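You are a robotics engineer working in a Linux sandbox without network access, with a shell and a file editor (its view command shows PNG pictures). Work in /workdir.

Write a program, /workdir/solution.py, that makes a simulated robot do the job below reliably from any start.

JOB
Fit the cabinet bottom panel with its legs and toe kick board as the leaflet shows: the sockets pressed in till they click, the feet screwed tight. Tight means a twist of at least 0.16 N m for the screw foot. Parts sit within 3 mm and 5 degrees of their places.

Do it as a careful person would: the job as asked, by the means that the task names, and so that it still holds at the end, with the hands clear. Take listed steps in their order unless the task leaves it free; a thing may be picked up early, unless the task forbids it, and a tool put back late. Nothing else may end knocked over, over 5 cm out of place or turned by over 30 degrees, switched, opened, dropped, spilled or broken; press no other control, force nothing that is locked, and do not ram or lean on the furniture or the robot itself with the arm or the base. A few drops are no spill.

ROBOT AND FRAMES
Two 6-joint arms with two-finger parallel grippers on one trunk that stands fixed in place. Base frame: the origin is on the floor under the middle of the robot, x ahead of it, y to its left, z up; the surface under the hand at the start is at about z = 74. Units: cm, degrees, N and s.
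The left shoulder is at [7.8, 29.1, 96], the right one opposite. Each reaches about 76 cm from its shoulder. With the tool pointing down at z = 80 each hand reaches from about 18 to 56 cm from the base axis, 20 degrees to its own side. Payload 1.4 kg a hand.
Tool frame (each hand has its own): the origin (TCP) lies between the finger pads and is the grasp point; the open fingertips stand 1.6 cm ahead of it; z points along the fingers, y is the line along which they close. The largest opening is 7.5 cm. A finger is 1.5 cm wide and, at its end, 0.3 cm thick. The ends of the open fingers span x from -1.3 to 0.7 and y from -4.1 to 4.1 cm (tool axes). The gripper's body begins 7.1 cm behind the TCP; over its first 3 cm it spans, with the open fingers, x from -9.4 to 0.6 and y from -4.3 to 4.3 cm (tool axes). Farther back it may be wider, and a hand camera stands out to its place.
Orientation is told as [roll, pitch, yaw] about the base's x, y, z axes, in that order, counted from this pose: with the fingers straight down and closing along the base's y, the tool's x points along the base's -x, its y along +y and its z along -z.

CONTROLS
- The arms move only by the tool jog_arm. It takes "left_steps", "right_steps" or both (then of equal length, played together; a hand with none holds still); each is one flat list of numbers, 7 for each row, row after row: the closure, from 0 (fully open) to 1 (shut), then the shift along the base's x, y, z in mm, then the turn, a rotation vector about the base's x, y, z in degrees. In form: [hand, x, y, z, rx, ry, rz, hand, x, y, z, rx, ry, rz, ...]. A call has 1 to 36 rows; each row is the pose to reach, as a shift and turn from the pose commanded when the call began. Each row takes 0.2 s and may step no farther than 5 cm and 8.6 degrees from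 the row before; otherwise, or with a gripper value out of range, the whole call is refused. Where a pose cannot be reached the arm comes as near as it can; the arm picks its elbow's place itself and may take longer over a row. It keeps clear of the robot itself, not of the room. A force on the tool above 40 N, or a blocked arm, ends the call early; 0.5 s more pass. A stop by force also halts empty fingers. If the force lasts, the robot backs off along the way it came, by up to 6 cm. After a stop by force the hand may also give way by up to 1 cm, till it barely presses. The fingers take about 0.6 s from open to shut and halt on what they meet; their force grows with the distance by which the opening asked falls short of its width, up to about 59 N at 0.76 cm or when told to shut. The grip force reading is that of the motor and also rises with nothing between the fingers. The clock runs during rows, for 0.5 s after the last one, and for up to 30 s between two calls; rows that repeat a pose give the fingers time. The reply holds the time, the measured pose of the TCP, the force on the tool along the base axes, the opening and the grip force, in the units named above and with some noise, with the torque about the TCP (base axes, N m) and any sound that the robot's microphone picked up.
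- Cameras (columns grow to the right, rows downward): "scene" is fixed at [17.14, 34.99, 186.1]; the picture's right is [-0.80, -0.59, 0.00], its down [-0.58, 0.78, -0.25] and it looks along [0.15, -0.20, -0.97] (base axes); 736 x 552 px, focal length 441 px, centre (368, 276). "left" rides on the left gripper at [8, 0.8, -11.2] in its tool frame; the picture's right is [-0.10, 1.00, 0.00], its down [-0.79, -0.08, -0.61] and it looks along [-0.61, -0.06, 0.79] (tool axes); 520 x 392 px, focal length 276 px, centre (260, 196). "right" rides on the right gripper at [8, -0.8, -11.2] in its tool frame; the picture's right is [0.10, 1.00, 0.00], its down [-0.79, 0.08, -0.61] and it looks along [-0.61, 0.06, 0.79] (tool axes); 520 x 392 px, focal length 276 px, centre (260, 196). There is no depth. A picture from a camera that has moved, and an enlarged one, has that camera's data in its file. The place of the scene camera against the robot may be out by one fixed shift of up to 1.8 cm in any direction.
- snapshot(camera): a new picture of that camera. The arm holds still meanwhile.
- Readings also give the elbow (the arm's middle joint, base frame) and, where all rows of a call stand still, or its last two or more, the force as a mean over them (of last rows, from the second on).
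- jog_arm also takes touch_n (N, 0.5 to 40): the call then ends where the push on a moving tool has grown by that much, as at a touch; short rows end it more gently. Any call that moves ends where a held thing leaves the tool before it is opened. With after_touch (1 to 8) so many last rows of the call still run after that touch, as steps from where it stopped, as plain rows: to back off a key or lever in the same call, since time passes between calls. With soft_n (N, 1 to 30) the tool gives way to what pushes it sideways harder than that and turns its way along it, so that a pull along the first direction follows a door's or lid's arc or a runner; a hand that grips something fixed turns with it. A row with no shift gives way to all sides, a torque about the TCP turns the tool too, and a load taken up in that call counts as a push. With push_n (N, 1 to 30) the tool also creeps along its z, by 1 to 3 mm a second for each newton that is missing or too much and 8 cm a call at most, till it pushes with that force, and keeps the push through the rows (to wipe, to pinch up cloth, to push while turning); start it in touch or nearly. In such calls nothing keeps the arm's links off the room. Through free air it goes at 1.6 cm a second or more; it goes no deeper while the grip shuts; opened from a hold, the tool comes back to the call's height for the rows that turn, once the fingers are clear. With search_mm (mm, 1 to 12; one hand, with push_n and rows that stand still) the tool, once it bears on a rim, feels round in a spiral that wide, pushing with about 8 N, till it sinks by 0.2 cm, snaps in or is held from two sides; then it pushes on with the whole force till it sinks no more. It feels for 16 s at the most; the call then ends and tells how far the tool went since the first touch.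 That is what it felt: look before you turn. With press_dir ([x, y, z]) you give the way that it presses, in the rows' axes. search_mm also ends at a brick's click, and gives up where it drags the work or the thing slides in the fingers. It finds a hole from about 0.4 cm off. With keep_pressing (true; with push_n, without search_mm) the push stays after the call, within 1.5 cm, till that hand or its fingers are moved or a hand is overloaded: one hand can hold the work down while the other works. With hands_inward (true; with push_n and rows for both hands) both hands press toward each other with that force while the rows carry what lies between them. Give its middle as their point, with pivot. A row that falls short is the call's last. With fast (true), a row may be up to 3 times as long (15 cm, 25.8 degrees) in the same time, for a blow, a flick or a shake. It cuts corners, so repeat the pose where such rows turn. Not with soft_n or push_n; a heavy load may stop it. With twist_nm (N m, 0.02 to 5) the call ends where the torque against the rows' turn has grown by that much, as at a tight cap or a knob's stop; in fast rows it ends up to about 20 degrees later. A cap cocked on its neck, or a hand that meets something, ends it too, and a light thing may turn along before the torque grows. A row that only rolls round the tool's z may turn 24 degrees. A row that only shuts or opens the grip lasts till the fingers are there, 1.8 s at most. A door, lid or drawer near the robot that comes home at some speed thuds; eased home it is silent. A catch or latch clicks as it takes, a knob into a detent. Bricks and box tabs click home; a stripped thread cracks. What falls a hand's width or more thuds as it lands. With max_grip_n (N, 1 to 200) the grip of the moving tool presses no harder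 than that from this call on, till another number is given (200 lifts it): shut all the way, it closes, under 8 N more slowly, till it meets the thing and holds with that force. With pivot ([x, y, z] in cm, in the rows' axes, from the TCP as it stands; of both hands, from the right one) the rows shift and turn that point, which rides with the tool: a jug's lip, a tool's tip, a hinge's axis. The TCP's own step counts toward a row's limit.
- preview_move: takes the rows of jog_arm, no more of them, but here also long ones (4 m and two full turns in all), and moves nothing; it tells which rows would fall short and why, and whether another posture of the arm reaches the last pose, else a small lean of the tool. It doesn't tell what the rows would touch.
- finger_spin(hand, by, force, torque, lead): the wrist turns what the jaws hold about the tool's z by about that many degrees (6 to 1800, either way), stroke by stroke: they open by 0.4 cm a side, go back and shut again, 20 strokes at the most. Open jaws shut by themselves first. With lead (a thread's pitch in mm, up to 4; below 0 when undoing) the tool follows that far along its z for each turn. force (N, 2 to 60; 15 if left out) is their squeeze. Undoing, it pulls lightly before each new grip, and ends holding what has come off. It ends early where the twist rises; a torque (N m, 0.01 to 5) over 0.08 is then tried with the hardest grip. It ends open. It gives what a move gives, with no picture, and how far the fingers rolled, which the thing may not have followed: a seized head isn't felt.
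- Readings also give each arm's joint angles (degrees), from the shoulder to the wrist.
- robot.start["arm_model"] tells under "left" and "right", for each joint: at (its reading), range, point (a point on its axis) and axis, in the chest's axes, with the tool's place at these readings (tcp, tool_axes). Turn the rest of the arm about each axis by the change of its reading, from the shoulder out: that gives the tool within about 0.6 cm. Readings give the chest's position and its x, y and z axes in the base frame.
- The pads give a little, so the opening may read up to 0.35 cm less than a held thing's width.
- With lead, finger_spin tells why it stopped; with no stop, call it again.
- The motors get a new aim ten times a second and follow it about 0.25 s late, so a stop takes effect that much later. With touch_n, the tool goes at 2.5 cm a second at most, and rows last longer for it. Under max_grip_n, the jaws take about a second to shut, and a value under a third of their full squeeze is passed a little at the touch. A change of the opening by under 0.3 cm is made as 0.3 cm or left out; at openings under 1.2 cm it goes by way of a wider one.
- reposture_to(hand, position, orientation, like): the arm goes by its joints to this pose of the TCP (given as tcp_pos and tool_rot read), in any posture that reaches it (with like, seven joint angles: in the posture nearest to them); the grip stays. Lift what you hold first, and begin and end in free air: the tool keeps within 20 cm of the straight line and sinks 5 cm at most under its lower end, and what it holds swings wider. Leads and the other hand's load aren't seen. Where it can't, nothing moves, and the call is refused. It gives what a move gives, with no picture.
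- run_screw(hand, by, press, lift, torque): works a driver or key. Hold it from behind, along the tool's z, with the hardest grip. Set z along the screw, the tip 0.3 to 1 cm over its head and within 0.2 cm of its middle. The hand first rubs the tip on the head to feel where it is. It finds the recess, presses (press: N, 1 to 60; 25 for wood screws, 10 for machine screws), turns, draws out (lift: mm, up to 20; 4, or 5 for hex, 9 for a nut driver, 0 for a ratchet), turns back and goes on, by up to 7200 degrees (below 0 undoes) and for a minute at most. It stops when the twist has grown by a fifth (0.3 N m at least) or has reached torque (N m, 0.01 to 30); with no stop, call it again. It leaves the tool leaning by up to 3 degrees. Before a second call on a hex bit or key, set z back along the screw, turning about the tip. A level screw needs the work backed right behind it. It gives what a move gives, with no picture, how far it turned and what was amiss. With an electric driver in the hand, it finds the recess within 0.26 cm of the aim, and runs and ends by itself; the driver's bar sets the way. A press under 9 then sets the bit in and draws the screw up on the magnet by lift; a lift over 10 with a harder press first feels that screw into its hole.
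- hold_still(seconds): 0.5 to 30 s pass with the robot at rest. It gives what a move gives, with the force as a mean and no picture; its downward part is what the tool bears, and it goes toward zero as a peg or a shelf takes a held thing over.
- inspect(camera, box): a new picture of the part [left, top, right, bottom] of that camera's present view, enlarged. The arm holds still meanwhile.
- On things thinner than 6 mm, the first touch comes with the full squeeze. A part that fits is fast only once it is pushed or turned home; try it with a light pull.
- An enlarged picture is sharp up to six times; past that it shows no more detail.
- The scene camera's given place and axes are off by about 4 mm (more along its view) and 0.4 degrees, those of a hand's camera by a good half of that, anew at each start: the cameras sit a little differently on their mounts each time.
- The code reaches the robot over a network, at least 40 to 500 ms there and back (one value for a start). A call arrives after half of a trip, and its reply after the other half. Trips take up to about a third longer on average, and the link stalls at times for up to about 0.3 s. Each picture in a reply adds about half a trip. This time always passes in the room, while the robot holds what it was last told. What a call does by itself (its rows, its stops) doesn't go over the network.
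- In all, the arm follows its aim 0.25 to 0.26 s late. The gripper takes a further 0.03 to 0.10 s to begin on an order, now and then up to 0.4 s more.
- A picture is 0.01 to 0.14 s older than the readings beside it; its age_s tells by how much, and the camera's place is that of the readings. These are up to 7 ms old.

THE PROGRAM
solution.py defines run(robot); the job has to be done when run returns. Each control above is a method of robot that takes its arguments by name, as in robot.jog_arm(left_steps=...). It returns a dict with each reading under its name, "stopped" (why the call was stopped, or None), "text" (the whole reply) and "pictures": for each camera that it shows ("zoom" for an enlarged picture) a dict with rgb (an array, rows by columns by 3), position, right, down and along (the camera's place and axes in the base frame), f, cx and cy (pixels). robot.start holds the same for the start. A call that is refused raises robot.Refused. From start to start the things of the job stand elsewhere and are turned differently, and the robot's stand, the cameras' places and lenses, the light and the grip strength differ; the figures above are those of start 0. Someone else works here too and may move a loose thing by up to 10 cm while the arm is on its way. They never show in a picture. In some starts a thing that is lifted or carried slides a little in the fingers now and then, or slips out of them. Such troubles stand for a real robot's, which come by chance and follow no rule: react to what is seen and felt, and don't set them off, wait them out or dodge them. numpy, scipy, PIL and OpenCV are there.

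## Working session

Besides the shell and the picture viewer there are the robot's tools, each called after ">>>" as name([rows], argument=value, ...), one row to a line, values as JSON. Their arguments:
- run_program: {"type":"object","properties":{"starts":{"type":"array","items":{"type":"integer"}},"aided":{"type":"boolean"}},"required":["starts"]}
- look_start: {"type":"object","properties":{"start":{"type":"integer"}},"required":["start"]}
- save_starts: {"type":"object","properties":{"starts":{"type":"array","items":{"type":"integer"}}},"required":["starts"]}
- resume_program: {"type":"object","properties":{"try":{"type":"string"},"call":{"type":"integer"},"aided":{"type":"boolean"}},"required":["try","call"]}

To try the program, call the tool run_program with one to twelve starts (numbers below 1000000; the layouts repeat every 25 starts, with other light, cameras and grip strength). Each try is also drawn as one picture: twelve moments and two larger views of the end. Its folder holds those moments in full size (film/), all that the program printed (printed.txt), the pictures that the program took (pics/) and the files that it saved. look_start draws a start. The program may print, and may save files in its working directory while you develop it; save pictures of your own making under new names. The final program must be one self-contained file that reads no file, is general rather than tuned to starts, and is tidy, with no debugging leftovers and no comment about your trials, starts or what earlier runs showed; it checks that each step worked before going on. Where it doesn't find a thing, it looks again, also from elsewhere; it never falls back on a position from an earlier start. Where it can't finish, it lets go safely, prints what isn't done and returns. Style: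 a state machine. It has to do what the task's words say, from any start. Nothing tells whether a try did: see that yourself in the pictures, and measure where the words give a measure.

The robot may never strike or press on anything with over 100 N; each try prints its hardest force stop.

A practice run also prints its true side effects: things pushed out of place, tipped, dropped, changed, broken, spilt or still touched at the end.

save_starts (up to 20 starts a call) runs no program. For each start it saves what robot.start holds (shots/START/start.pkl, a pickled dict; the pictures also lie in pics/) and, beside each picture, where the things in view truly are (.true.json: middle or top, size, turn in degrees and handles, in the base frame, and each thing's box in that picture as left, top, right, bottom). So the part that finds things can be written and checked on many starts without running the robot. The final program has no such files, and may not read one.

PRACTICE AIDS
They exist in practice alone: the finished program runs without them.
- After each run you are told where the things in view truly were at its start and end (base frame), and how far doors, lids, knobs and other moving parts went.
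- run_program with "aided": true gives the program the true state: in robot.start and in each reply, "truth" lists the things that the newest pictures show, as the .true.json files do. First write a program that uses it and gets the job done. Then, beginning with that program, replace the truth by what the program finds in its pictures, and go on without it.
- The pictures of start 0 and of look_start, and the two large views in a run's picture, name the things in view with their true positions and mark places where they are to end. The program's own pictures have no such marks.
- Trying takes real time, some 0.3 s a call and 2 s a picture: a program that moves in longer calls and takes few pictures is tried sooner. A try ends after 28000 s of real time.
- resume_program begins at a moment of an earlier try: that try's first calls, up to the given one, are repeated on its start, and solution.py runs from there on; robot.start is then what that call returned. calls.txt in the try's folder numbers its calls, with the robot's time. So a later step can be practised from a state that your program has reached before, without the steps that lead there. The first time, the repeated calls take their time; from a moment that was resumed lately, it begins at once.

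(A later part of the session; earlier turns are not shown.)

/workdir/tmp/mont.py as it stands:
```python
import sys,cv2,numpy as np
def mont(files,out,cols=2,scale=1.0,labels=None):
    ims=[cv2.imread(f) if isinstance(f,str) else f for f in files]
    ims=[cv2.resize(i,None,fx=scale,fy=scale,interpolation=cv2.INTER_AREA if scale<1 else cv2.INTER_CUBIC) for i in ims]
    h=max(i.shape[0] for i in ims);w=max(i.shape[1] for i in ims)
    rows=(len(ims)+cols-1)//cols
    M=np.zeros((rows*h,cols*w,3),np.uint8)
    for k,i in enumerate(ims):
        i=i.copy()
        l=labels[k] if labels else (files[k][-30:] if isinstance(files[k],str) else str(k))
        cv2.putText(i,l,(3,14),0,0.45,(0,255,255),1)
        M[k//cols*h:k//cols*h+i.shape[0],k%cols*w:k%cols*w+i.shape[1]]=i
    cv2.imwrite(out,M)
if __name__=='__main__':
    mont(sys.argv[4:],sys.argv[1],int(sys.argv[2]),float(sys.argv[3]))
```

```bash
cd /workdir && cat src/00_head.py src/40_arm.py
```

```text
"""Fits the cabinet bottom panel with its sockets, legs, clips, feet and toe kick board.

Units: cm, degrees, N.  Poses are 4 x 4 matrices in the base frame.
"""
import itertools
from collections import namedtuple
from enum import Enum

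import cv2
import numpy as np
from scipy.ndimage import map_coordinates
from scipy.optimize import least_squares
from scipy.spatial import ConvexHull
from scipy.spatial.transform import Rotation

TABLE_Z = 74.0
PANEL_Z = TABLE_Z + 1.8
UP = np.array([0.0, 0.0, 1.0])


# ---------------------------------------------------------------- the arms

FINGERS_DOWN = np.diag([-1.0, 1.0, -1.0])
JOINT_LOW = np.array([-148, -88, 25, -88, 2, -118.0])
JOINT_HIGH = np.array([173, 118, 175, 88, 178, 118.0])
JOINT_POINTS = np.array([[0, 0, 0], [2, 0, 0], [2, 0, 26.4], [26.5, 0, 32.4], [26.5, 0, 25], [26.5, 0, 25]])
STIFFNESS = np.radians([80, 80, 80, 10, 10, 10])        # N m per degree
DEAD_BAND = 0.28                                        # degrees that friction holds a joint off its aim
LOAD_SHARE = 0.42                                       # of the links' give, what a push at the hand brings out
FULL_OPENING = 7.5
# What the readings miss: joint offsets, give of the links (degrees per N m), place of the base, camera mount.
ERROR_MEAN = np.r_[np.zeros(6), 0.07, 0.07, 0.07, 0.55, 0.7, 0.6, np.zeros(12)]
ERROR_SPREAD = np.r_[[2.0] * 6, 0.01, 0.1, 0.1, 0.3, 0.3, 0.01, [1.5] * 3, 0.2, 0.2, 0.6, [0.04] * 3, [0.25] * 3]


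class Setback(Exception):
    """A step did not go as planned."""


def tool_axes(heading, tilt=0):
    """Fingers down, then swung out by tilt toward the heading."""
    return rot_about('z', heading) @ rot_about('y', -np.asarray(tilt)) @ FINGERS_DOWN


def shoulder(side):
    return np.array([6.0, 30.0 * side, 96.0])


def joints_for(side, tools):
    """The six joint angles that bring the tool to each pose; out of reach the elbow is straight."""
    wrist = (tools @ [-4.4, 0, -16.63, 1])[..., :3] - shoulder(side)
    ahead, fingers = unit(wrist * [1, 1, 0]), tools[..., :3, 2]
    across = np.cross(UP, ahead)
    pitch = np.arctan2((fingers * ahead).sum(-1), fingers[..., 2]) % (2 * np.pi)
    out, up = (wrist * ahead).sum(-1) - 2 - 7.4 * np.sin(pitch), wrist[..., 2] - 7.4 * np.cos(pitch)
    upper, fore, reach = 26.4, np.hypot(24.5, 6), np.hypot(out, up)
    raised = np.arccos(np.clip((upper ** 2 + reach ** 2 - fore ** 2) / (2 * upper * reach), -1, 1))
    bent = np.arccos(np.clip((upper ** 2 + fore ** 2 - reach ** 2) / (2 * upper * fore), -1, 1))
    lift, elbow = np.pi / 2 - np.arctan2(up, out) - raised, np.pi - bent + np.arctan2(6, 24.5)
    hinge = np.cross(np.sin(pitch)[..., None] * ahead + np.cos(pitch)[..., None] * UP, across)
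    back = -tools[..., :3, 0]
    roll = np.arctan2(-(np.cross(hinge, back) * fingers).sum(-1), (hinge * back).sum(-1))
    swing = np.arcsin(np.clip((fingers * across).sum(-1), -1, 1))
    return np.degrees(np.stack([-side * np.arctan2(wrist[..., 1], wrist[..., 0]), lift, elbow,
                                pitch - lift - elbow, np.pi / 2 + side * swing, side * roll], -1))


def unstretched(joints, least):
    """Draws the hand in till the elbow has this bend at least; near a straight elbow the force readings run wild."""
    return joints + np.maximum(least - joints[..., 2:3], 0) * np.array([0, -0.49, 1, -0.51, 0, 0])


def joint_margin(joints):
    return np.minimum(joints - JOINT_LOW, JOINT_HIGH - joints).min(-1)


def linkage(side, joints):
    """The tool's pose, and a point and the direction of each joint's axis."""
    axes = np.array([[0, 0, -side], [0, 1, 0], [0, 1, 0], [0, 1, 0], [side, 0, 0], [0, 0, side]], float)
    frame, points, directions = pose(shoulder(side)), [], []
    for point, axis, turned in zip(JOINT_POINTS, axes, rot(axes * (joints - [0, 0, 90, 90, 90, 0])[:, None])):
        points.append(apply(frame, point))
        directions.append(frame[:3, :3] @ axis)
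        frame = frame @ pose(point - turned @ point, turned)
    return frame @ pose([22.1, 0, 8.37], FINGERS_DOWN), np.array(points), np.array(directions)


def jacobian(side, joints, point):
    """Joint torques (N m) for each unit of force (N) at a point and of torque."""
    _, points, directions = linkage(side, joints)
    return np.c_[np.cross(directions, point - points) / 100, directions]


def weight_torques(side, joints):
    tool, points, directions = linkage(side, joints)
    links = [((points[1] + points[2]) / 2, 1.2, 1), ((points[2] + points[3]) / 2, 0.9, 2),
             (points[4], 0.4, 3), (apply(tool, [-4, 0, -10]), 0.7, 5)]
    return sum((np.cross(middle - points, -0.0981 * mass * UP) * directions).sum(1) * (np.arange(6) <= last)
               for middle, mass, last in links)


def true_tool(side, joints, errors, load=0.0):
    """Where the tool really is at these joint readings, while the joints bear down with load (N m)."""
    bent = joints + errors[:6] + errors[6:12] * (weight_torques(side, joints) - LOAD_SHARE * load)
    return nudged(np.eye(4), errors[12:18]) @ linkage(side, bent)[0]


class Arm:
    """One arm with its gripper and camera: knows its true pose and moves it."""

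    def __init__(self, robot, name):
        self.robot, self.name, self.side = robot, name, 1 if name == 'left' else -1
        self.errors, self.mount, self.white = ERROR_MEAN.copy(), np.eye(4), None
        self.closure, self.weight, self.parked, self.aim_known, self.heard = 0.0, 0.0, False, False, ''
        self.take(robot.start)
        self.aim = self.ordered = self.joints

    def take(self, reply):
        axes = Rotation.from_euler('xyz', reply[self.name + '_tool_rot'], degrees=True).as_matrix() @ FINGERS_DOWN
        self.reading = pose(reply[self.name + '_tcp_pos'], axes)
        self.joints = joints_for(self.side, self.reading)
        self.width, self.twist = reply[self.name + '_grip_width'], reply[self.name + '_wrist_torque'][2]
        self.heard += str(reply.get('heard') or '')
        if reply.get('stopped'):
            self.aim, self.ordered, self.aim_known = self.joints, self.joints, False

    @property
    def load(self):
        """The torques with which the joints press on something, beyond their friction."""
        lag = self.aim - self.joints
        return STIFFNESS * (lag - np.clip(lag, -DEAD_BAND, DEAD_BAND))

    @property
    def tool(self):
        return true_tool(self.side, self.joints, self.errors, self.load)

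    @property
    def lagging(self):
        lag = step_between(self.reading, linkage(self.side, self.aim)[0])
        return norm(lag[:3]) > 1.3 or norm(lag[3:]) > 3

    def pressing(self):
        """The force with which the tool presses down."""
        slopes = jacobian(self.side, self.joints, self.reading[:3, 3])
        return -np.linalg.lstsq(slopes[:, :3], self.load, rcond=None)[0][2]

    def joints_near(self, tools):
        """The joint readings for tool poses, but for the give of the links."""
        return joints_for(self.side, inv(nudged(np.eye(4), self.errors[12:18])) @ tools) - self.errors[:6]

    def joints_at(self, tool):
        """The joint readings at which the tool really has this pose."""
        joints = self.joints_near(tool)
        return unstretched(joints - self.errors[6:12] * weight_torques(self.side, joints), JOINT_LOW[2] + 1)

    def aim_for(self, tool, force, point):
        """The joint aims at which the tool has this pose while it presses with a force at a point."""
        joints = self.joints_at(tool)
        torques = jacobian(self.side, joints + self.errors[:6], point)[:, :3] @ force
        return joints + torques * (1 / STIFFNESS + LOAD_SHARE * self.errors[6:12])

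    def order_for(self, aim):
        """The joint angles to ask for, so that the weight in the hand brings the arm down to this aim."""
        return aim + self.weight * jacobian(self.side, aim, linkage(self.side, aim)[0][:3, 3])[:, 2] / STIFFNESS

    def strides(self, path):
        """For each step along a path of joint angles: the tool's shift, its swing, and the turn of lift or elbow."""
        poses = [linkage(self.side, joints)[0] for joints in path]
        steps = np.array([step_between(a, b) for a, b in zip(poses, poses[1:])])
        return np.c_[norm(steps[:, :3]), norm(steps[:, 3:]), abs(np.diff(path, axis=0))[:, 1:3].max(1)]

    def play(self, aims, joint_step=90.0, **options):
        """Runs through joint aims, a row or more each; returns why it was stopped, if it was."""
        self.parked = False
        widest, done = 25 if options.get('fast') else 8.5, 0
        orders = [self.ordered, *map(self.order_for, aims)]
        counts = (self.strides(orders) / [0.54 * widest, 0.96 * widest, joint_step]).max(1).astype(int) + 1
        aims, orders = (np.concatenate([path[:1]] + [np.linspace(a, b, n + 1)[1:] for a, b, n in zip(path, path[1:], counts)])
                        for path in ([self.aim, *aims], orders))
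        poses = [linkage(self.side, order)[0] for order in orders]
        while done < len(poses) - 1:
            rows = [np.zeros(6)]
            for tool in poses[done + 1:done + 37]:
                row = step_between(poses[done], tool)
                if len(rows) > 1 and (norm(row[3:]) > 170 or norm(row[3:] - rows[-1][3:]) > widest):
                    break
                rows.append(row)
            steps = [float(x) for row in rows[1:] for x in (self.closure, *10 * row[:3], *row[3:])]
            reply = self.robot.jog_arm(**{self.name + '_steps': steps}, **options)
            done += len(rows) - 1
            self.aim, self.ordered = aims[done], orders[done]
            self.take(reply)
            if reply['stopped']:
                return reply['stopped']
        return None

    def paced(self, path, shift, swing):
        """Rows of at most this shift and swing along a path of joint aims from the present one, eased at both ends."""
        path = np.array([self.aim, *path])
        fine = np.concatenate([np.linspace(a, b, int(abs(b - a).max() / 4) + 2)[1:] for a, b in zip(path, path[1:])])
        fine = np.r_[path[:1], fine]
        length = np.r_[0, np.cumsum((self.strides(fine) / [shift, swing, 1.7 * shift]).max(1) + 1e-6)]
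        for count in itertools.count(1):
            row = np.arange(count)
            strides = np.minimum(1, np.minimum(1.8 * (row + 1), 0.3 * (count - row) ** 2) / shift)
            if strides.sum() >= length[-1]:
                marks = np.cumsum(strides) / strides.sum() * length[-1]
                return list(np.stack([np.interp(marks, length, column) for column in fine.T], -1))

    def follow(self, path, shift=4.0, swing=7.5):
        """Moves through free air along joint readings, the last of them landed with friction allowed for."""
        before = path[max(len(path) - 3, 0)] if len(path) > 1 else self.joints
        last = path[-1] + np.clip(path[-1] - before, -0.6 * DEAD_BAND, 0.6 * DEAD_BAND)
        stopped = self.play(self.paced([*path[:-1], last], shift, swing), **({'fast': True} if swing > 8 else {}))
        if stopped:
            raise Setback(f'the {self.name} arm was stopped: {stopped}')

    def line(self, *tools):
        """Moves the tool along straight lines."""
        path = []
        for start, end in zip([self.tool, *tools], tools):
            step = step_between(start, end)
            count = int(max(norm(step[:3]) / 2, norm(step[3:]) / 10)) + 1
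            path += [self.joints_at(nudged(start, step * (k + 1) / count)) for k in range(count)]
        self.follow(path, 2.0)

    def reposture(self, joints):
        """Goes straight to these joint readings, which also makes the aim known again."""
        order = self.order_for(joints)
        tool = linkage(self.side, order)[0]
        angles = Rotation.from_matrix(tool[:3, :3] @ FINGERS_DOWN).as_euler('xyz', degrees=True)
        reply = self.robot.reposture_to(hand=self.name, position=tool[:3, 3].tolist(), orientation=angles.tolist(),
                                        like=np.insert(joints, 2, 0).tolist())
        self.aim, self.ordered, self.aim_known = joints, order, True
        self.take(reply)

    def settle(self):
        """After a stop the robot's aim is only roughly known; this sets it anew."""
        if not self.aim_known:
            self.reposture(self.aim)

    @property
    def parking(self):
        return pose([8, 55 * self.side, 100], tool_axes(85 * self.side))

    def open_to(self, width):
        """Sets the opening for the next move."""
        self.closure = float(np.clip(1 - width / FULL_OPENING, 0, 1))

    def work_fingers(self, width):
        self.open_to(width)
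        self.play([self.aim] * 2)

    def view_of(self, picture):
        """A picture of the hand's camera with its true pose, and the gripper marked as hiding things."""
        tool = self.tool
        view = View(picture, self.white, tool @ nudged(np.eye(4), self.errors[18:]) @ self.mount @ inv(self.reading))
        grow = int(0.2 * view.pixels_per_cm(tool[:3, 3]))
        view.hidden = (view.mask([(fingertips(self.width), tool)], grow // 2 + 1)
                       | view.mask([(gripper_body(self.width), tool)], grow * 2))
        return view

    def mark_in(self, view):
        """Marks what this arm hides in the view of another camera."""
        joints = apply(nudged(np.eye(4), self.errors[12:18]), linkage(self.side, self.joints + self.errors[:6])[1])
        links = np.linspace(joints[1:4], joints[2:5], 10).reshape(-1, 3)
        hand, radii = hand_points(self.width)
        for point, radius in zip(np.r_[links, apply(self.tool, hand)], np.r_[np.full(len(links), 6.5), radii + 1.2]):
            cv2.circle(view.hidden, view.project(point).astype(int).tolist(), int(radius * view.pixels_per_cm(point)), 1, -1)

    def look(self):
        return self.view_of(self.robot.snapshot(camera=self.name)['pictures'][self.name])

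    def zoom(self, view, point, span):
        """An enlarged picture about span (cm) high round a point of the present view."""
        return self.view_of(self.robot.inspect(camera=self.name, box=view.box(point, span))['pictures']['zoom'])
```

```bash
cd /workdir && cat src/50_plan.py; cat dev/guard.py; cat dev/mk.sh
```

```text
# ---------------------------------------------------------------- planning

Move = namedtuple('Move', 'arm hold grip target final cost')
Obstacles = namedtuple('Obstacles', 'supports others')
BACK_OFF = 6.0
LIFT = 2.8
REGRIP_COST = 4.0


def hand_points(width):
    """Centres and radii of balls that cover the hand, in the tool frame."""
    balls = []
    for z, back, thick in [(1.5, -0.6, 0.3), (0.6, -1.3, 0.45), (-0.5, -2.1, 0.65), (-1.5, -2.9, 0.9),
                           (-2.6, -4.0, 1.3), (-3.6, -5.4, 1.8), (-4.6, -7.4, 2.2), (-5.6, -9.4, 2.5)]:
        for x, side, out in itertools.product(np.linspace(0.6, back, int((0.6 - back) / 1.4) + 2), (1, -1), (0, thick)):
            balls.append([x, side * (width / 2 + out), z, 0.4 * (z < -3)])
    balls += [[x, y, -7.6, 1.5] for x in np.linspace(-8.4, -0.4, 5) for y in np.linspace(-3.4, 3.4, 4)]
    balls += [[-4.4, 0, z, 3.6] for z in (-11, -14, -17)] + [[-8.5, 0, -9.8, 2], [8.4, 0, -12.1, 2.6]]
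    balls += [[x, 0, -12.1, 1.2] for x in (0, 1.7, 3.4, 5.1)]
    balls = np.array(balls)
    return balls[:, :3], balls[:, 3]


def arm_points(side, joints):
    """Centres and radii of balls that cover the wrist and forearm."""
    swing, lift = np.radians(-side * joints[..., :1]), np.radians(joints[..., 1:2])
    fore = lift + np.radians(joints[..., 2:3])
    pitch = fore + np.radians(joints[..., 3:4])
    ahead = np.concatenate([np.cos(swing), np.sin(swing), 0 * swing], -1)

    def way(angle):
        return np.sin(angle) * ahead + np.cos(angle) * UP

    elbow = shoulder(side) + 2 * ahead + 26.4 * way(lift)
    bend = elbow + 24.5 * way(fore) + 6 * way(fore - np.pi / 2)
    motor = bend + 7.4 * way(pitch) + 6 * way(pitch - np.pi / 2)
    return np.stack([motor, bend, 0.75 * bend + 0.25 * elbow, (bend + elbow) / 2], -2), np.full(4, 4.8)


def clearance(points, radii, things, table=False):
    """The least gap, up to 3 cm, between each set of balls and the things."""
    flat, sizes = points.reshape(-1, 3), np.broadcast_to(radii, points.shape[:-1]).ravel()
    gaps = np.minimum(flat[:, 2] - TABLE_Z - sizes, 3.0) if table else np.full(len(flat), 3.0)
    low, high = (flat - sizes[:, None]).min(0) - 3, (flat + sizes[:, None]).max(0) + 3
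    for shape, frame in things:
        corners = apply(frame, shape.corners)
        if (corners.min(0) < high).all() and (corners.max(0) > low).all():
            local = apply(inv(frame), flat)
            near = np.flatnonzero((abs(local - shape.middle) - shape.size / 2).max(1) - sizes < 3)
            for solid in shape.solids:
                gap = (local[near] @ solid.normals.T - solid.offsets).max(1) - sizes[near]
                gaps[near] = np.minimum(gaps[near], gap)
    return gaps.reshape(points.shape[:-1]).min(-1)


def robot_points(side, tools, width):
    """The balls of hand and arm for each tool pose."""
    hand, hand_radii = hand_points(width)
    arm, arm_radii = arm_points(side, joints_for(side, tools))
    return np.concatenate([apply(tools, hand), arm], -2), np.r_[hand_radii, arm_radii]


def backed_off(tools, share=1.0):
    return pose(share * UP) @ tools @ pose([0, 0, -share * BACK_OFF])


def grip_at(hold, headings, tilts):
    """Tool poses in the part's frame."""
    axes = tool_axes(headings, tilts)
    pad = np.array([hold.pad[0], 0, hold.pad[1]])
    drop = -(axes[:, 2] @ (np.array([[0.6, 0, 1.6], [-0.6, 0, 1.5]]) - pad).T).min(1)
    return pose(np.maximum(hold.height, hold.floor + drop)[:, None] * UP + [hold.along, 0, 0] - axes @ pad, axes)


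def grips_of(part, arms, thorough):
    """The ways to take a part: the holds, and the tool poses in its frame.  thorough: also those for tight spots."""
    kind = part.kind
    level = np.degrees(np.arctan2(part.frame[2, 1], part.frame[2, 0])) if 10 < lean_of(part.frame) < 170 else 0
    choices = [(hold, 1) for hold in kind.holds]
    if thorough:
        choices += [(hold._replace(cost=hold.cost + 2.2 - play, play=play), 0.5)
                    for hold in kind.holds + kind.spare_holds for play in (1.5, 0.8)]
    holds, grips = [], []
    for hold, step in choices:
        headings = hold.headings or level + np.arange(0, 360, 15 * step)
        tools = grip_at(hold, *(grid.ravel() for grid in np.meshgrid(headings, np.arange(-180, 180, 7.5 * step))))
        useful = np.isfinite([posture_costs(arm, part.frame @ tools, LIFT) for arm in arms]).any(0)
        tools = tools[useful | ((step == 1) & (tools[:, 2, 2] < 0.8))]
        points, radii = hand_points(hold.width + 0.3)
        if len(tools):
            tools = tools[clearance(apply(tools, points), radii, [(kind.shape, np.eye(4))]) > 0.05]
        holds, grips = holds + [hold] * len(tools), [*grips, *tools]
    return holds, np.array(grips)


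def posture_costs(arm, tools, rise):
    """How awkward it is to work at each tool pose; infinite where the arm can't."""
    costs = np.full(len(tools), np.inf)
    lowest = apply(tools, [[0, 2, 1.5], [0, -2, 1.5], [-9.4, 0, -4.7], [10, 0, -11]])[..., 2].min(-1)
    able = (tools[:, 2, 2] < -0.25) & (abs(tools[:, 2, 1]) < 0.65) & (lowest > TABLE_Z)
    able[able] = joint_margin(arm.joints_near(tools[able])) > 4
    tools = tools[able]
    joints = np.array([arm.joints_near(at) for at in (tools, shifted(tools, rise * UP), backed_off(tools))])
    margin, stretch = joint_margin(joints).min(0), ramp(joints[..., 2].min(0), 65, 30)
    tilt = np.degrees(np.arccos(-tools[:, 2, 2].clip(-1, 1)))
    outward = np.degrees(np.arcsin(-tools[:, 2, 0].clip(-1, 1)))
    costs[able] = np.where(margin > 4, (tilt / 50) ** 2 + 3 * ramp(tilt, 52, 75) + 3 * ramp(margin, 22, 4) ** 2
                           + stretch ** 2 + 4 * tools[:, 2, 1] ** 2 + 0.5 * ramp(outward, 15, -15), np.inf)
    return costs


def crowding_costs(arm, tools, holds, rise, obstacles):
    """What it costs to come so near to other things at each tool pose; infinite where the hand would hit them."""
    costs = np.zeros(len(tools))
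    for hold in set(holds):
        mine = np.array([other == hold for other in holds])
        opened = np.stack([backed_off(tools[mine], share) for share in (0, 0.15, 0.4, 0.7, 1)], 1)
        shut = np.stack([shifted(tools[mine], share * rise * UP) for share in (0.5, 1)], 1)
        (wide, radii), (narrow, _) = robot_points(arm.side, opened, hold.width + hold.play), robot_points(arm.side, shut, hold.width)
        points = np.concatenate([wide, narrow], 1)
        under = clearance(points, radii, obstacles.supports, table=True).min(1)
        beside = clearance(points, radii, obstacles.others).min(1)
        costs[mine] = np.where((under > 0.05) & (beside > 0.15), 3 * ramp(beside, 1.6, 0.15) ** 2 + 2 * ramp(under, 0.35, 0.05), np.inf)
    return costs


def cheapest_carries(costs, seats, regrip, direct):
    """The best run of up to four carries (grip, from, to) from place 0 to one of the places 1 to seats, and its cost."""
    reached, runs, best = np.r_[0, np.full(costs.shape[1] - 1, np.inf)], {0: []}, (None, np.inf)
    for count in range(4 if len(costs) else 0):
        taking = reached + costs
        putting = taking.min(1)[:, None] + costs
        grips, reached = putting.argmin(0), putting.min(0)
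        sources = taking.argmin(1)[grips]
        runs = {place: runs[sources[place]] + [(grips[place], sources[place], place)] for place in np.flatnonzero(np.isfinite(reached))}
        seat = 1 + reached[1:seats + 1].argmin()
        if reached[seat] < best[1] and (direct or count):
            best = runs[seat], reached[seat]
        reached[:seats + 1] = np.inf
        reached += regrip
    return best


def choose_move(arms, part, seats, stops, obstacles, direct=True, slides=None, held=None):
    """The next carry of a part: to one of its seats, or to a stop from which another grip gets it further.

    direct: whether it may go to a seat at once.  slides: for a thorough search, the poses to which it can be
    dragged.  held: the Move whose grip already holds it.
    """
    holds, grips = grips_of(part, arms, slides is not None)
    if held:
        holds, grips = holds + [held.hold], np.r_[grips, [held.grip]]
    stops = [*stops, *(slides or [])]
    places = np.array([part.frame, *seats, *stops])
    rises, weights = np.array([(LIFT, 1)] + [(part.kind.rise, 1.5)] * len(seats) + [(LIFT, 0.6)] * len(stops)).T
    extra = np.array([hold.cost / 2 for hold in holds])
    costs = np.array([[weight * posture_costs(arm, place @ grips, rise) + extra for arm in arms]
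                      for place, rise, weight in zip(places, rises, weights)])
    for side in (-1, 1) if part.kind.sweep else ():
        costs[1] += [2 * posture_costs(arm, places[1] @ pose([side * part.kind.sweep, 0, 0]) @ grips, rises[1]) for arm in arms]
    costs[1:len(places) - len(slides or []), :, [hold.pad == PAST_TIPS for hold in holds]] = np.inf
    for tool in part.shunned:
        costs[0] += 3 * (norm((part.frame @ grips)[:, :3, :3] - tool[:3, :3]).sum(1) < 0.9)
    if held:
        costs[0] = np.inf
        costs[0, arms.index(held.arm), -1] = 0
    costs = costs.reshape(len(places), -1).T
    checked = np.isinf(costs)
    checked[:, 0] |= bool(held)
    for attempt in range(120):
        rows = np.flatnonzero(np.isfinite(costs).sum(1) > 1)
        carries, total = cheapest_carries(costs[rows], len(seats), REGRIP_COST * (1 + part.set_downs / 2), direct)
        if not carries:
            break
        if all(checked[rows[row], ends].all() for row, *ends in carries):
            row, _, place = carries[0]
            owner, grip = divmod(rows[row], len(grips))
            return Move(arms[owner], holds[grip], grips[grip], places[place], place <= len(seats), total)
        for _, *ends in carries:
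            rows = np.argsort(np.where(checked[:, ends].all(1), np.inf, costs[:, ends].sum(1)))[:24 + 6 * attempt]
            for place, (owner, arm) in itertools.product(ends, enumerate(arms)):
                mine = rows[~checked[rows, place] & (rows // len(grips) == owner)]
                grip = mine % len(grips)
                costs[mine, place] += crowding_costs(arm, places[place] @ grips[grip], [holds[k] for k in grip], rises[place], obstacles)
                checked[mine, place] = True
                rows = rows[np.isfinite(costs[rows, place])]
    return None


def choose_stroke(arms, seat, obstacles):
    """The arm, and the tool poses round a foot (clockwise, 7.5 degrees apart) that turn it farthest in one stroke."""
    headings, best = np.arange(360, -360, -7.5), (-np.inf, None, None)
    for arm, tilt in itertools.product(arms, (0, 8, 16, 24, 32, 45)):
        grips = grip_at(FEET.holds[0], headings, np.full(len(headings), tilt))
        costs = posture_costs(arm, seat @ grips, 1.5)
        able = np.flatnonzero(costs < 3.2)
        costs[able] += crowding_costs(arm, seat @ grips[able], FEET.holds[:1] * len(able), 1.5, obstacles) / 3
        for run in np.split(np.arange(len(costs)), np.flatnonzero(~(costs < 4))):
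            merit = len(run) * (1 - abs(tilt - 16) / 100)
            if len(run) > 5 and merit > best[0]:
                best = merit, arm, grips[run[1:]]
    return best[1:]


def route(arm, tool, obstacles, load=None):
    """Joint readings that take the tool to a pose over whatever is in the way; load: points that ride with it."""
    start, end = arm.joints, arm.joints_at(tool)
    share = np.linspace(0, 1, 31)[:, None]
    bump = np.sin(np.pi / 2 * ramp(np.minimum(share, 1 - share), 0, 0.3))
    width, best = max(arm.width, FULL_OPENING * (1 - arm.closure)), None
    for ahead, rise in itertools.product((0, 4, 8, -4), (0, 3, 6, 10, 14, 19)):
        wait = 0.25 * ramp(rise + abs(ahead), 0, 9)
        plain = np.array([linkage(arm.side, joints)[0] for joints in start + ramp(share, wait, 1 - wait) * (end - start)])
        heights = plain[:, 2, 3:]
        detour = bump * (ahead * np.eye(3)[0] + np.maximum(heights[[0, -1]].max() + rise - 3 - heights, rise / 3) * UP * (rise > 0))
        path = unstretched(joints_for(arm.side, shifted(plain, detour)), JOINT_LOW[2] + 13 * bump)
        path = np.clip(path, JOINT_LOW + 3 * bump - 2, JOINT_HIGH - 3 * bump + 2)
        tools = np.array([true_tool(arm.side, joints, arm.errors) for joints in path])
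        points, radii = robot_points(arm.side, tools, width)
        if load is not None:
            points, radii = np.concatenate([points, apply(tools, load)], 1), np.r_[radii, np.zeros(len(load))]
        gaps = clearance(points, radii, obstacles.supports + obstacles.others, table=True)
        wanted = np.min([gaps[k] - 0.1 + 0.25 * norm(points - points[k]).max(1) for k in (0, -1)] + [np.full(len(path), 2.5)], 0)
        short = np.maximum(wanted - gaps, 0).max() + (abs(np.diff(path, axis=0)).max() > 40)
        if best is None or short < best[0] - 0.1:
            best = short, path
        if short < 0.2:
            break
    if best[0] > 0.3: debug('   route short %.1f' % best[0], arm.name, start, end, load is not None, why_short(arm, best[1], width, load, obstacles))
    return list(best[1][1:-1]) + [end]


def travel(arm, tool, obstacles, load=None):
    """Takes the tool to a pose in free air: briskly when empty, gently with a load."""
    arm.follow(route(arm, tool, obstacles, load), *((7.0, 14.0) if load is None else (4.0, 7.5)))
    if arm.lagging or not arm.aim_known:
        debug('resync', arm.name, arm.aim_known, arm.aim - arm.joints)
        arm.reposture(arm.aim)
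        if arm.lagging:
            raise Setback(f'the {arm.name} arm is held back')
def _experiments():
    if STOP.get('noscrew'):
        def screw(self):
            self.steps.pop(0); return State.CHOOSE
        Job.screw = screw
    if STOP.get('steps'): STEPS[:] = [STEPS[k] for k in STOP['steps']]
    if STOP.get('again'):
        plain = Job.verify_board
        def verify_board(self):
            state = plain(self)
            if not self.steps and STOP['again']:
                STOP['again'] -= 1; self.steps.append((BOARDS, 2)); self.world.loose.append(self.world.fitted.pop(('board', 2)))
                self.part.set_downs = 1
            return state
        Job.verify_board = verify_board
        plain_hang = Job.hang
        def hang(self):
            global PIN_GAP
            if STOP.get('sabotage') and not STOP['again']:
                STOP['sabotage'] = 0; PIN_GAP = -0.1 if CLOCK['n'] % 2 else 2.66; debug('  SABOTAGE', PIN_GAP)
            try: return plain_hang(self)
            finally: PIN_GAP = 1.28
        Job.hang = hang
def run(robot):
    import traceback, glob
    _experiments()
    robot = Spy(robot); t0 = time.process_time()
    try:
        if STOP.get('resume'): job = revive(robot, STOP["resume"]); job.scene.look(); job.run(State.CHOOSE)
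        else: Job(robot).run()
    except Enough: print('stopped early')
    except Exception: debug(traceback.format_exc()); print('EXC', traceback.format_exc()[-200:])
    debug('cpu %.0f' % (time.process_time() - t0))
#!/bin/bash
# usage: mk.sh "left=11, t=900"
cd /workdir; (cat src/*.py dev/dbg.py; echo "STOP.update($1)"; cat dev/guard.py) > solution.py; python -m py_compile solution.py && echo built; python -m pyflakes solution.py 2>/dev/null | head
```

```bash
cd /workdir && ls runs/031_start108 | head -60; grep -n -v "^$" runs/031_start108/out.txt | awk -F: '$1>1' | grep -n -A12 "== CHOOSE ('leg', 1)" | head -40 | cut -c1-220; cat dev/lib.py; cat dev/dbg.py
```

```text
calls.txt
film
film.png
k0050_world.jpg
k0052_pick.jpg
k0054_pick.jpg
k0058_hand.jpg
k0060_hand.jpg
k0060_panel.jpg
k0062_hand.jpg
k0062_panel.jpg
k0069_panel.jpg
k0069_verify.jpg
k0071_pick.jpg
k0075_hand.jpg
k0077_hand.jpg
k0077_panel.jpg
k0079_hand.jpg
k0079_panel.jpg
k0087_panel.jpg
k0087_verify.jpg
k0089_pick.jpg
k0093_hand.jpg
k0095_hand.jpg
k0095_panel.jpg
k0097_hand.jpg
k0097_panel.jpg
k0105_panel.jpg
k0105_verify.jpg
k0107_pick.jpg
k0111_hand.jpg
k0113_hand.jpg
k0113_panel.jpg
k0115_hand.jpg
k0115_panel.jpg
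k0123_panel.jpg
k0123_verify.jpg
k0126_tenon.jpg
k0128_pick.jpg
k0132_hand.jpg
k0134_hand.jpg
k0134_mouth.jpg
k0134_panel.jpg
k0136_hand.jpg
k0136_mouth.jpg
k0136_panel.jpg
k0142_panel.jpg
k0142_verify.jpg
out.txt
pics
printed.txt
s0050_J.pkl
s0050_W.pkl
s0052_J.pkl
s0069_J.pkl
s0087_J.pkl
s0105_J.pkl
s0123_J.pkl
s0126_J.pkl
s0142_J.pkl
245:246:[142 241] == CHOOSE ('leg', 1)
246-247:[142 241]   move leg [58.37 -3.71 77.48] lean 1 False right (3.0, (-0.5, 0.1), 6.0, 0) tilt 37 cost 1.9 True [50.36  9.69 76.8 ]
247-248:[142 241] == READ_TENON ('leg', 1)
248:249:[142 241] == CHOOSE ('leg', 1)
249-250:[142 241]   move leg [58.37 -3.71 77.48] lean 1 False right (3.0, (-0.5, 0.1), 6.0, 0) tilt 37 cost 1.9 True [50.36  9.69 76.8 ]
250-251:[142 241] == READ_TENON ('leg', 1)
251:252:[142 241] == CHOOSE ('leg', 1)
252-253:[142 241]   move leg [58.37 -3.71 77.48] lean 1 False right (3.0, (-0.5, 0.1), 6.0, 0) tilt 37 cost 1.9 True [50.36  9.69 76.8 ]
253-254:[142 241] == READ_TENON ('leg', 1)
254:255:[142 241] == CHOOSE ('leg', 1)
255-256:[142 241]   move leg [58.37 -3.71 77.48] lean 1 False right (3.0, (-0.5, 0.1), 6.0, 0) tilt 37 cost 1.9 True [50.36  9.69 76.8 ]
256-257:[142 241] == READ_TENON ('leg', 1)
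257:258:[142 241] == CHOOSE ('leg', 1)
258-259:[142 241]   move leg [58.37 -3.71 77.48] lean 1 False right (3.0, (-0.5, 0.1), 6.0, 0) tilt 37 cost 1.9 True [50.36  9.69 76.8 ]
259-260:[142 241] == READ_TENON ('leg', 1)
260:261:[142 241] == CHOOSE ('leg', 1)
261-262:[142 241]   move leg [58.37 -3.71 77.48] lean 1 False right (3.0, (-0.5, 0.1), 6.0, 0) tilt 37 cost 1.9 True [50.36  9.69 76.8 ]
262-263:[142 241] == READ_TENON ('leg', 1)
263:264:[142 241] == CHOOSE ('leg', 1)
264-265:[142 241]   move leg [58.37 -3.71 77.48] lean 1 False right (3.0, (-0.5, 0.1), 6.0, 0) tilt 37 cost 1.9 True [50.36  9.69 76.8 ]
265-266:[142 241] == READ_TENON ('leg', 1)
266:267:[142 241] == CHOOSE ('leg', 1)
267-268:[142 241]   move leg [58.37 -3.71 77.48] lean 1 False right (3.0, (-0.5, 0.1), 6.0, 0) tilt 37 cost 1.9 True [50.36  9.69 76.8 ]
268-269:[142 241] == READ_TENON ('leg', 1)
269:270:[142 241] == CHOOSE ('leg', 1)
270-271:[142 241]   move leg [58.37 -3.71 77.48] lean 1 False right (3.0, (-0.5, 0.1), 6.0, 0) tilt 37 cost 1.9 True [50.36  9.69 76.8 ]
271-272:[142 241] == READ_TENON ('leg', 1)
272:273:[142 241] == CHOOSE ('leg', 1)
273-274:[142 241]   move leg [58.37 -3.71 77.48] lean 1 False right (3.0, (-0.5, 0.1), 6.0, 0) tilt 37 cost 1.9 True [50.36  9.69 76.8 ]
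274-275:[142 241] == READ_TENON ('leg', 1)
275:276:[142 241] == CHOOSE ('leg', 1)
276-277:[142 241]   move leg [58.37 -3.71 77.48] lean 1 False right (3.0, (-0.5, 0.1), 6.0, 0) tilt 37 cost 1.9 True [50.36  9.69 76.8 ]
277-278:[142 241] == READ_TENON ('leg', 1)
278:279:[142 241] == CHOOSE ('leg', 1)
279-280:[142 241]   move leg [58.37 -3.71 77.48] lean 1 False right (3.0, (-0.5, 0.1), 6.0, 0) tilt 37 cost 1.9 True [50.36  9.69 76.8 ]
280-281:[142 241] == READ_TENON ('leg', 1)
281:282:[142 241] == CHOOSE ('leg', 1)
282-283:[142 241]   move leg [58.37 -3.71 77.48] lean 1 False right (3.0, (-0.5, 0.1), 6.0, 0) tilt 37 cost 1.9 True [50.36  9.69 76.8 ]
283-284:[142 241] == READ_TENON ('leg', 1)
284:285:[142 241] == CHOOSE ('leg', 1)
import os,glob,json,pickle,sys,time
os.chdir('/workdir'); sys.path.insert(0,'tmp')
for _f in sorted(glob.glob('src/*.py')): exec(compile(open(_f).read(),_f,'exec'))
np.set_printoptions(precision=2,suppress=True,linewidth=170)
from mont import mont
def load(f):
    d=json.load(open(f[:-4]+'.json')); d['rgb']=cv2.imread(f)[...,::-1].copy(); return d
def guess_white(rgb):
    im=rgb.reshape(-1,3).astype(float)+1; a=np.log(im[:,0]/im[:,1]);b=np.log(im[:,2]/im[:,1])
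    wood=(b<-.2)&(b>-.55)&(a>.02)&(a<.25)&(im.mean(1)>55)
    return np.percentile(im[wood],60,axis=0)/(np.exp([.18,0,-.33])*.70)
def overlay(view,items,k=2,box=None,gam=.6,hidden=None):
    im=(255*(view.rgb/255)**gam).astype('uint8')[...,::-1].copy()
    if hidden is not None: im[hidden>0,0]=160
    o=np.zeros(2)
    if box is not None:
        o=np.array(box[:2],int); im=cv2.warpAffine(im,np.float32([[1,0,-o[0]],[0,1,-o[1]]]),(int(box[2]-box[0]),int(box[3]-box[1])))
    im=cv2.resize(im,None,fx=k,fy=k,interpolation=cv2.INTER_CUBIC)
    for sh,T in items:
        P,_,ol=sh.seen_from(apply(inv(T),view.eye))
        for p,s in zip((view.project(apply(T,P))-o)*k-.5,ol):
            if abs(p).max()<5000: cv2.circle(im,tuple(int(x) for x in p*8),7,(0,0,255) if s else (0,255,0),-1,cv2.LINE_AA,3)
    return im
def crop(view,sh,T,size=380,pad=1.25,**k):
    uv=view.project(apply(T,sh.corners)); c=(uv.min(0)+uv.max(0))/2; r=int(np.ptp(uv,axis=0).max()*pad/2)+2
    c=c.astype(int); return cv2.resize(overlay(view,[(sh,T)],size/(2*r),[c[0]-r,c[1]-r,c[0]+r,c[1]+r],**k),(size,size))
exec(open('dev/dbg.py').read())


# ---- development aids
import os, pickle, time
np.set_printoptions(precision=2, suppress=True, linewidth=200)
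_LOG = None
CLOCK = {'t': 0, 'n': 0}
def debug(*a):
    global _LOG
    if os.path.exists('src'):
        return print(*a)
    if _LOG is None:
        _LOG = open('out.txt', 'w')
    print('[%d %.0f]' % (CLOCK['n'], CLOCK['t']), *a, file=_LOG, flush=True)
class Spy:
    def __init__(s, robot):
        s._r = robot; s.start = robot.start; s.Refused = robot.Refused; s.last = robot.start
    def __getattr__(s, name):
        def call(**k):
            r = getattr(s._r, name)(**k); CLOCK['n'] += 1; CLOCK['t'] = r.get('time_s', CLOCK['t']); s.last = r
            if r.get('truth') is not None and 'pictures' in r and r['pictures']: s.truth = CLOCK['truth'] = r['truth']
            extra = {a: b for a, b in r.items() if not a.startswith(('left', 'right', 'chest', 'text', 'time_s', 'pictures', 'truth', 'both')) and b is not None}
            extra = {a: b for a, b in extra.items() if 'joints allow' not in a and not a.startswith(('stopped in', 'stops so'))}
            if extra and name not in ('snapshot', 'inspect'): debug('   reply', name, extra)
            return r
        return call
def keep(tag, view, items, hidden=None):
    "saves an overlay picture"
    if os.path.exists('src'): return
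    im = (255 * (view.rgb / 255) ** .6).astype('uint8')[..., ::-1].copy()
    hidden = view.hidden if hidden is None else hidden
    im[(hidden > 0) & (cv2.erode(hidden, np.ones((3, 3), 'uint8')) == 0)] = (255, 120, 0)
    k = 2 if im.shape[1] < 600 else 1.5
    im = cv2.resize(im, None, fx=k, fy=k, interpolation=cv2.INTER_CUBIC)
    for sh, T in items:
        P, _, ol = sh.seen_from(apply(inv(T), view.eye))
        for p, s in zip(view.project(apply(T, P)) * k - .5, ol):
            if abs(p).max() < 5000: cv2.circle(im, tuple(int(x) for x in p * 8), 7, (0, 0, 255) if s else (0, 255, 0), -1, cv2.LINE_AA, 3)
    cv2.imwrite('k%04d_%s.jpg' % (CLOCK['n'], tag), im, [1, 85])
    if tag in STOP.get('views', ()):
        names = {id(v): n for n, v in globals().items() if isinstance(v, Shape)}; names.update({id(k.sunk): k.name + ' sunk' for k in ALL_KINDS.values()})
        stash('V' + tag, dict(frame=view.frame, focal=view.focal, centre=view.centre, white=view.white, rgb=view.rgb.astype('uint8'), hidden=np.packbits(view.hidden), mask=np.packbits(hidden), items=[(names.get(id(s)), T) for s, T in items], truth=CLOCK.get('truth')))
def stash(tag, obj):
    if not os.path.exists('src'): pickle.dump(obj, open('s%04d_%s.pkl' % (CLOCK['n'], tag), 'wb'))
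def why_short(arm, path, width, load, obstacles):
    tools = np.array([true_tool(arm.side, joints, arm.errors) for joints in path])
    points, radii = robot_points(arm.side, tools, width)
    if load is not None:
        points, radii = np.concatenate([points, apply(tools, load)], 1), np.r_[radii, np.zeros(len(load))]
    things = obstacles.supports + obstacles.others
    gaps = clearance(points, radii, things, table=True); k = 1 + gaps[1:-1].argmin()
    names = {id(v): n for n, v in globals().items() if isinstance(v, Shape)}
    g = min((float(clearance(points[k], radii, [t])), names.get(id(t[0]), '?')) for t in things)
    ball = np.argmin(clearance(points[k][:, None], radii[:, None], things))
    return 'k%d gap %.1f ends %.1f %.1f %s ball %d at %s' % (k, gaps[k], gaps[0], gaps[-1], g[1], ball, points[k][ball])
TRUE_NAMES = {'leg socket': 'socket', 'plinth leg': 'leg', 'kick clip': 'clip', 'screw foot': 'foot', 'toe kick board': 'board', 'leg holder': 'leg holder', 'socket holder': 'socket holder', 'cabinet bottom panel': 'panel'}
ALL_KINDS = {k.name: k for k in [SOCKETS, LEGS, CLIPS, FEET, BOARDS] + HOLDERS}
def truth_of(job, part, frame=None):
    T = getattr(job.robot, 'truth', None) or []
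    mid = apply(part.frame if frame is None else frame, part.kind.shape.middle)
    mine = [t for t in T if TRUE_NAMES.get(t['name']) == part.kind.name]
    if not mine: return ''
    t = min(mine, key=lambda t: norm(np.array(t['centre']) - mid)); P = [p for p in T if p['name'].startswith('cab')]
    return 'TRUE %s yaw %s tilt %s' % (t['centre'], t['yaw'], t['tilt']) + (' panel %s %s' % (P[0]['centre'][:2], P[0]['yaw']) if P else '')
def truth_all(job):
    T = getattr(job.robot, 'truth', None) or []
    P = [t for t in T if t['name'].startswith('cab')]
    P = CLOCK['P'] = P or CLOCK.get('P')
    if not P: return 'TRUE no panel'
    F = inv(pose(np.array(P[0]['centre']) + 0.9 * UP, rot_about('z', P[0]['yaw'] + 90)))
    out = []
    for name, tag in (('toe kick board', 'B'), ('kick clip', 'c'), ('screw foot', 'f')):
        for t in sorted((t for t in T if t['name'] == name), key=lambda t: t['centre'][1]):
            p = apply(F, t['centre'])
            if abs(p[0]) < 14 and abs(p[1]) < 14 and p[0] < 0: out.append('%s %.1f %.1f %.1f' % (tag, *p) + (' /%.0f' % wrapped(t['yaw'] - P[0]['yaw']) if tag != 'f' else '') + (' tilt %s' % t['tilt'] if t['tilt'] else ''))
    return 'TRUE ' + ' | '.join(out)
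def truth_now(job):
    if not job.robot.start.get('truth'): return ''
    job.robot.inspect(camera='scene', box=job.scene.wide.box(job.world.panel[:3, 3], 44)); return truth_all(job)
def show_world(job, views):
    w = job.world
    for p in w.loose: debug('  W', p.kind.name, p.middle, 'yaw %.0f lean %.0f' % (yaw_of(p.frame), lean_of(p.frame)), p.sunk)
    debug('  missing', {k: w.missing(v) for k, v in ALL_KINDS.items() if w.missing(v)})
    if views: keep('world', views[-1], [t for p in w.loose for t in p.things] + [(PANEL, w.panel)] + w.fixtures[1:])
    if not w.fitted: stash('W', (w.panel, [(p.kind.name, p.frame, p.sunk) for p in w.loose], w.fixtures[1][1], w.table))
def _part(p): return dict(vars(p), kind=p.kind.name)
def _unpart(d):
    p = Part(ALL_KINDS[d['kind']], d['frame']); vars(p).update(d); p.kind = ALL_KINDS[d['kind']]; return p
class Enough(BaseException): pass
STOP = {}
def checkpoint(job, state):
    if state is State.CHOOSE:
        w = job.world
        stash('J', dict(arms=[{k: v for k, v in vars(a).items() if k != 'robot'} for a in job.arms], scene=(job.scene.correction, job.scene.white),
                        panel=w.panel, grid=w.grid, table=w.table, leaflet=w.fixtures[1][1], loose=[_part(p) for p in w.loose],
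                        fitted={k: _part(p) for k, p in w.fitted.items()}, left=len(job.steps), lumps=[T for _, T in w.lumps], steps=[(k.name, s) for k, s in job.steps], arm=job.arms.index(job.arm), clock=dict(CLOCK)))
        if len(job.steps) <= STOP.get('left', -1): raise Enough()
    if CLOCK['t'] > STOP.get('t', 1e9) or job.setbacks > STOP.get('setbacks', 99): raise Enough()
def revive(robot, f):
    D = pickle.load(open(f, 'rb')); job = Job(robot)
    for a, d in zip(job.arms, D['arms']): vars(a).update(d); a.ordered = d.get('ordered', a.aim)
    job.scene.correction, job.scene.white = D['scene']; w = job.world = World(D['panel']); w.grid, w.table = D['grid'], D['table']
    w.fixtures[1] = (LEAFLET, D['leaflet']); w.loose = [_unpart(p) for p in D['loose']]; w.fitted = {k: _unpart(p) for k, p in D['fitted'].items()}
    w.lumps = [(LUMP, T) for T in D.get('lumps', [])]; job.steps = [(ALL_KINDS[k], s) for k, s in D['steps']] if 'steps' in D else job.steps[len(job.steps) - D['left']:]; job.arm = job.arms[D['arm']]; job.calibrated = list(job.arms); CLOCK.update(D['clock'])
    return job
```

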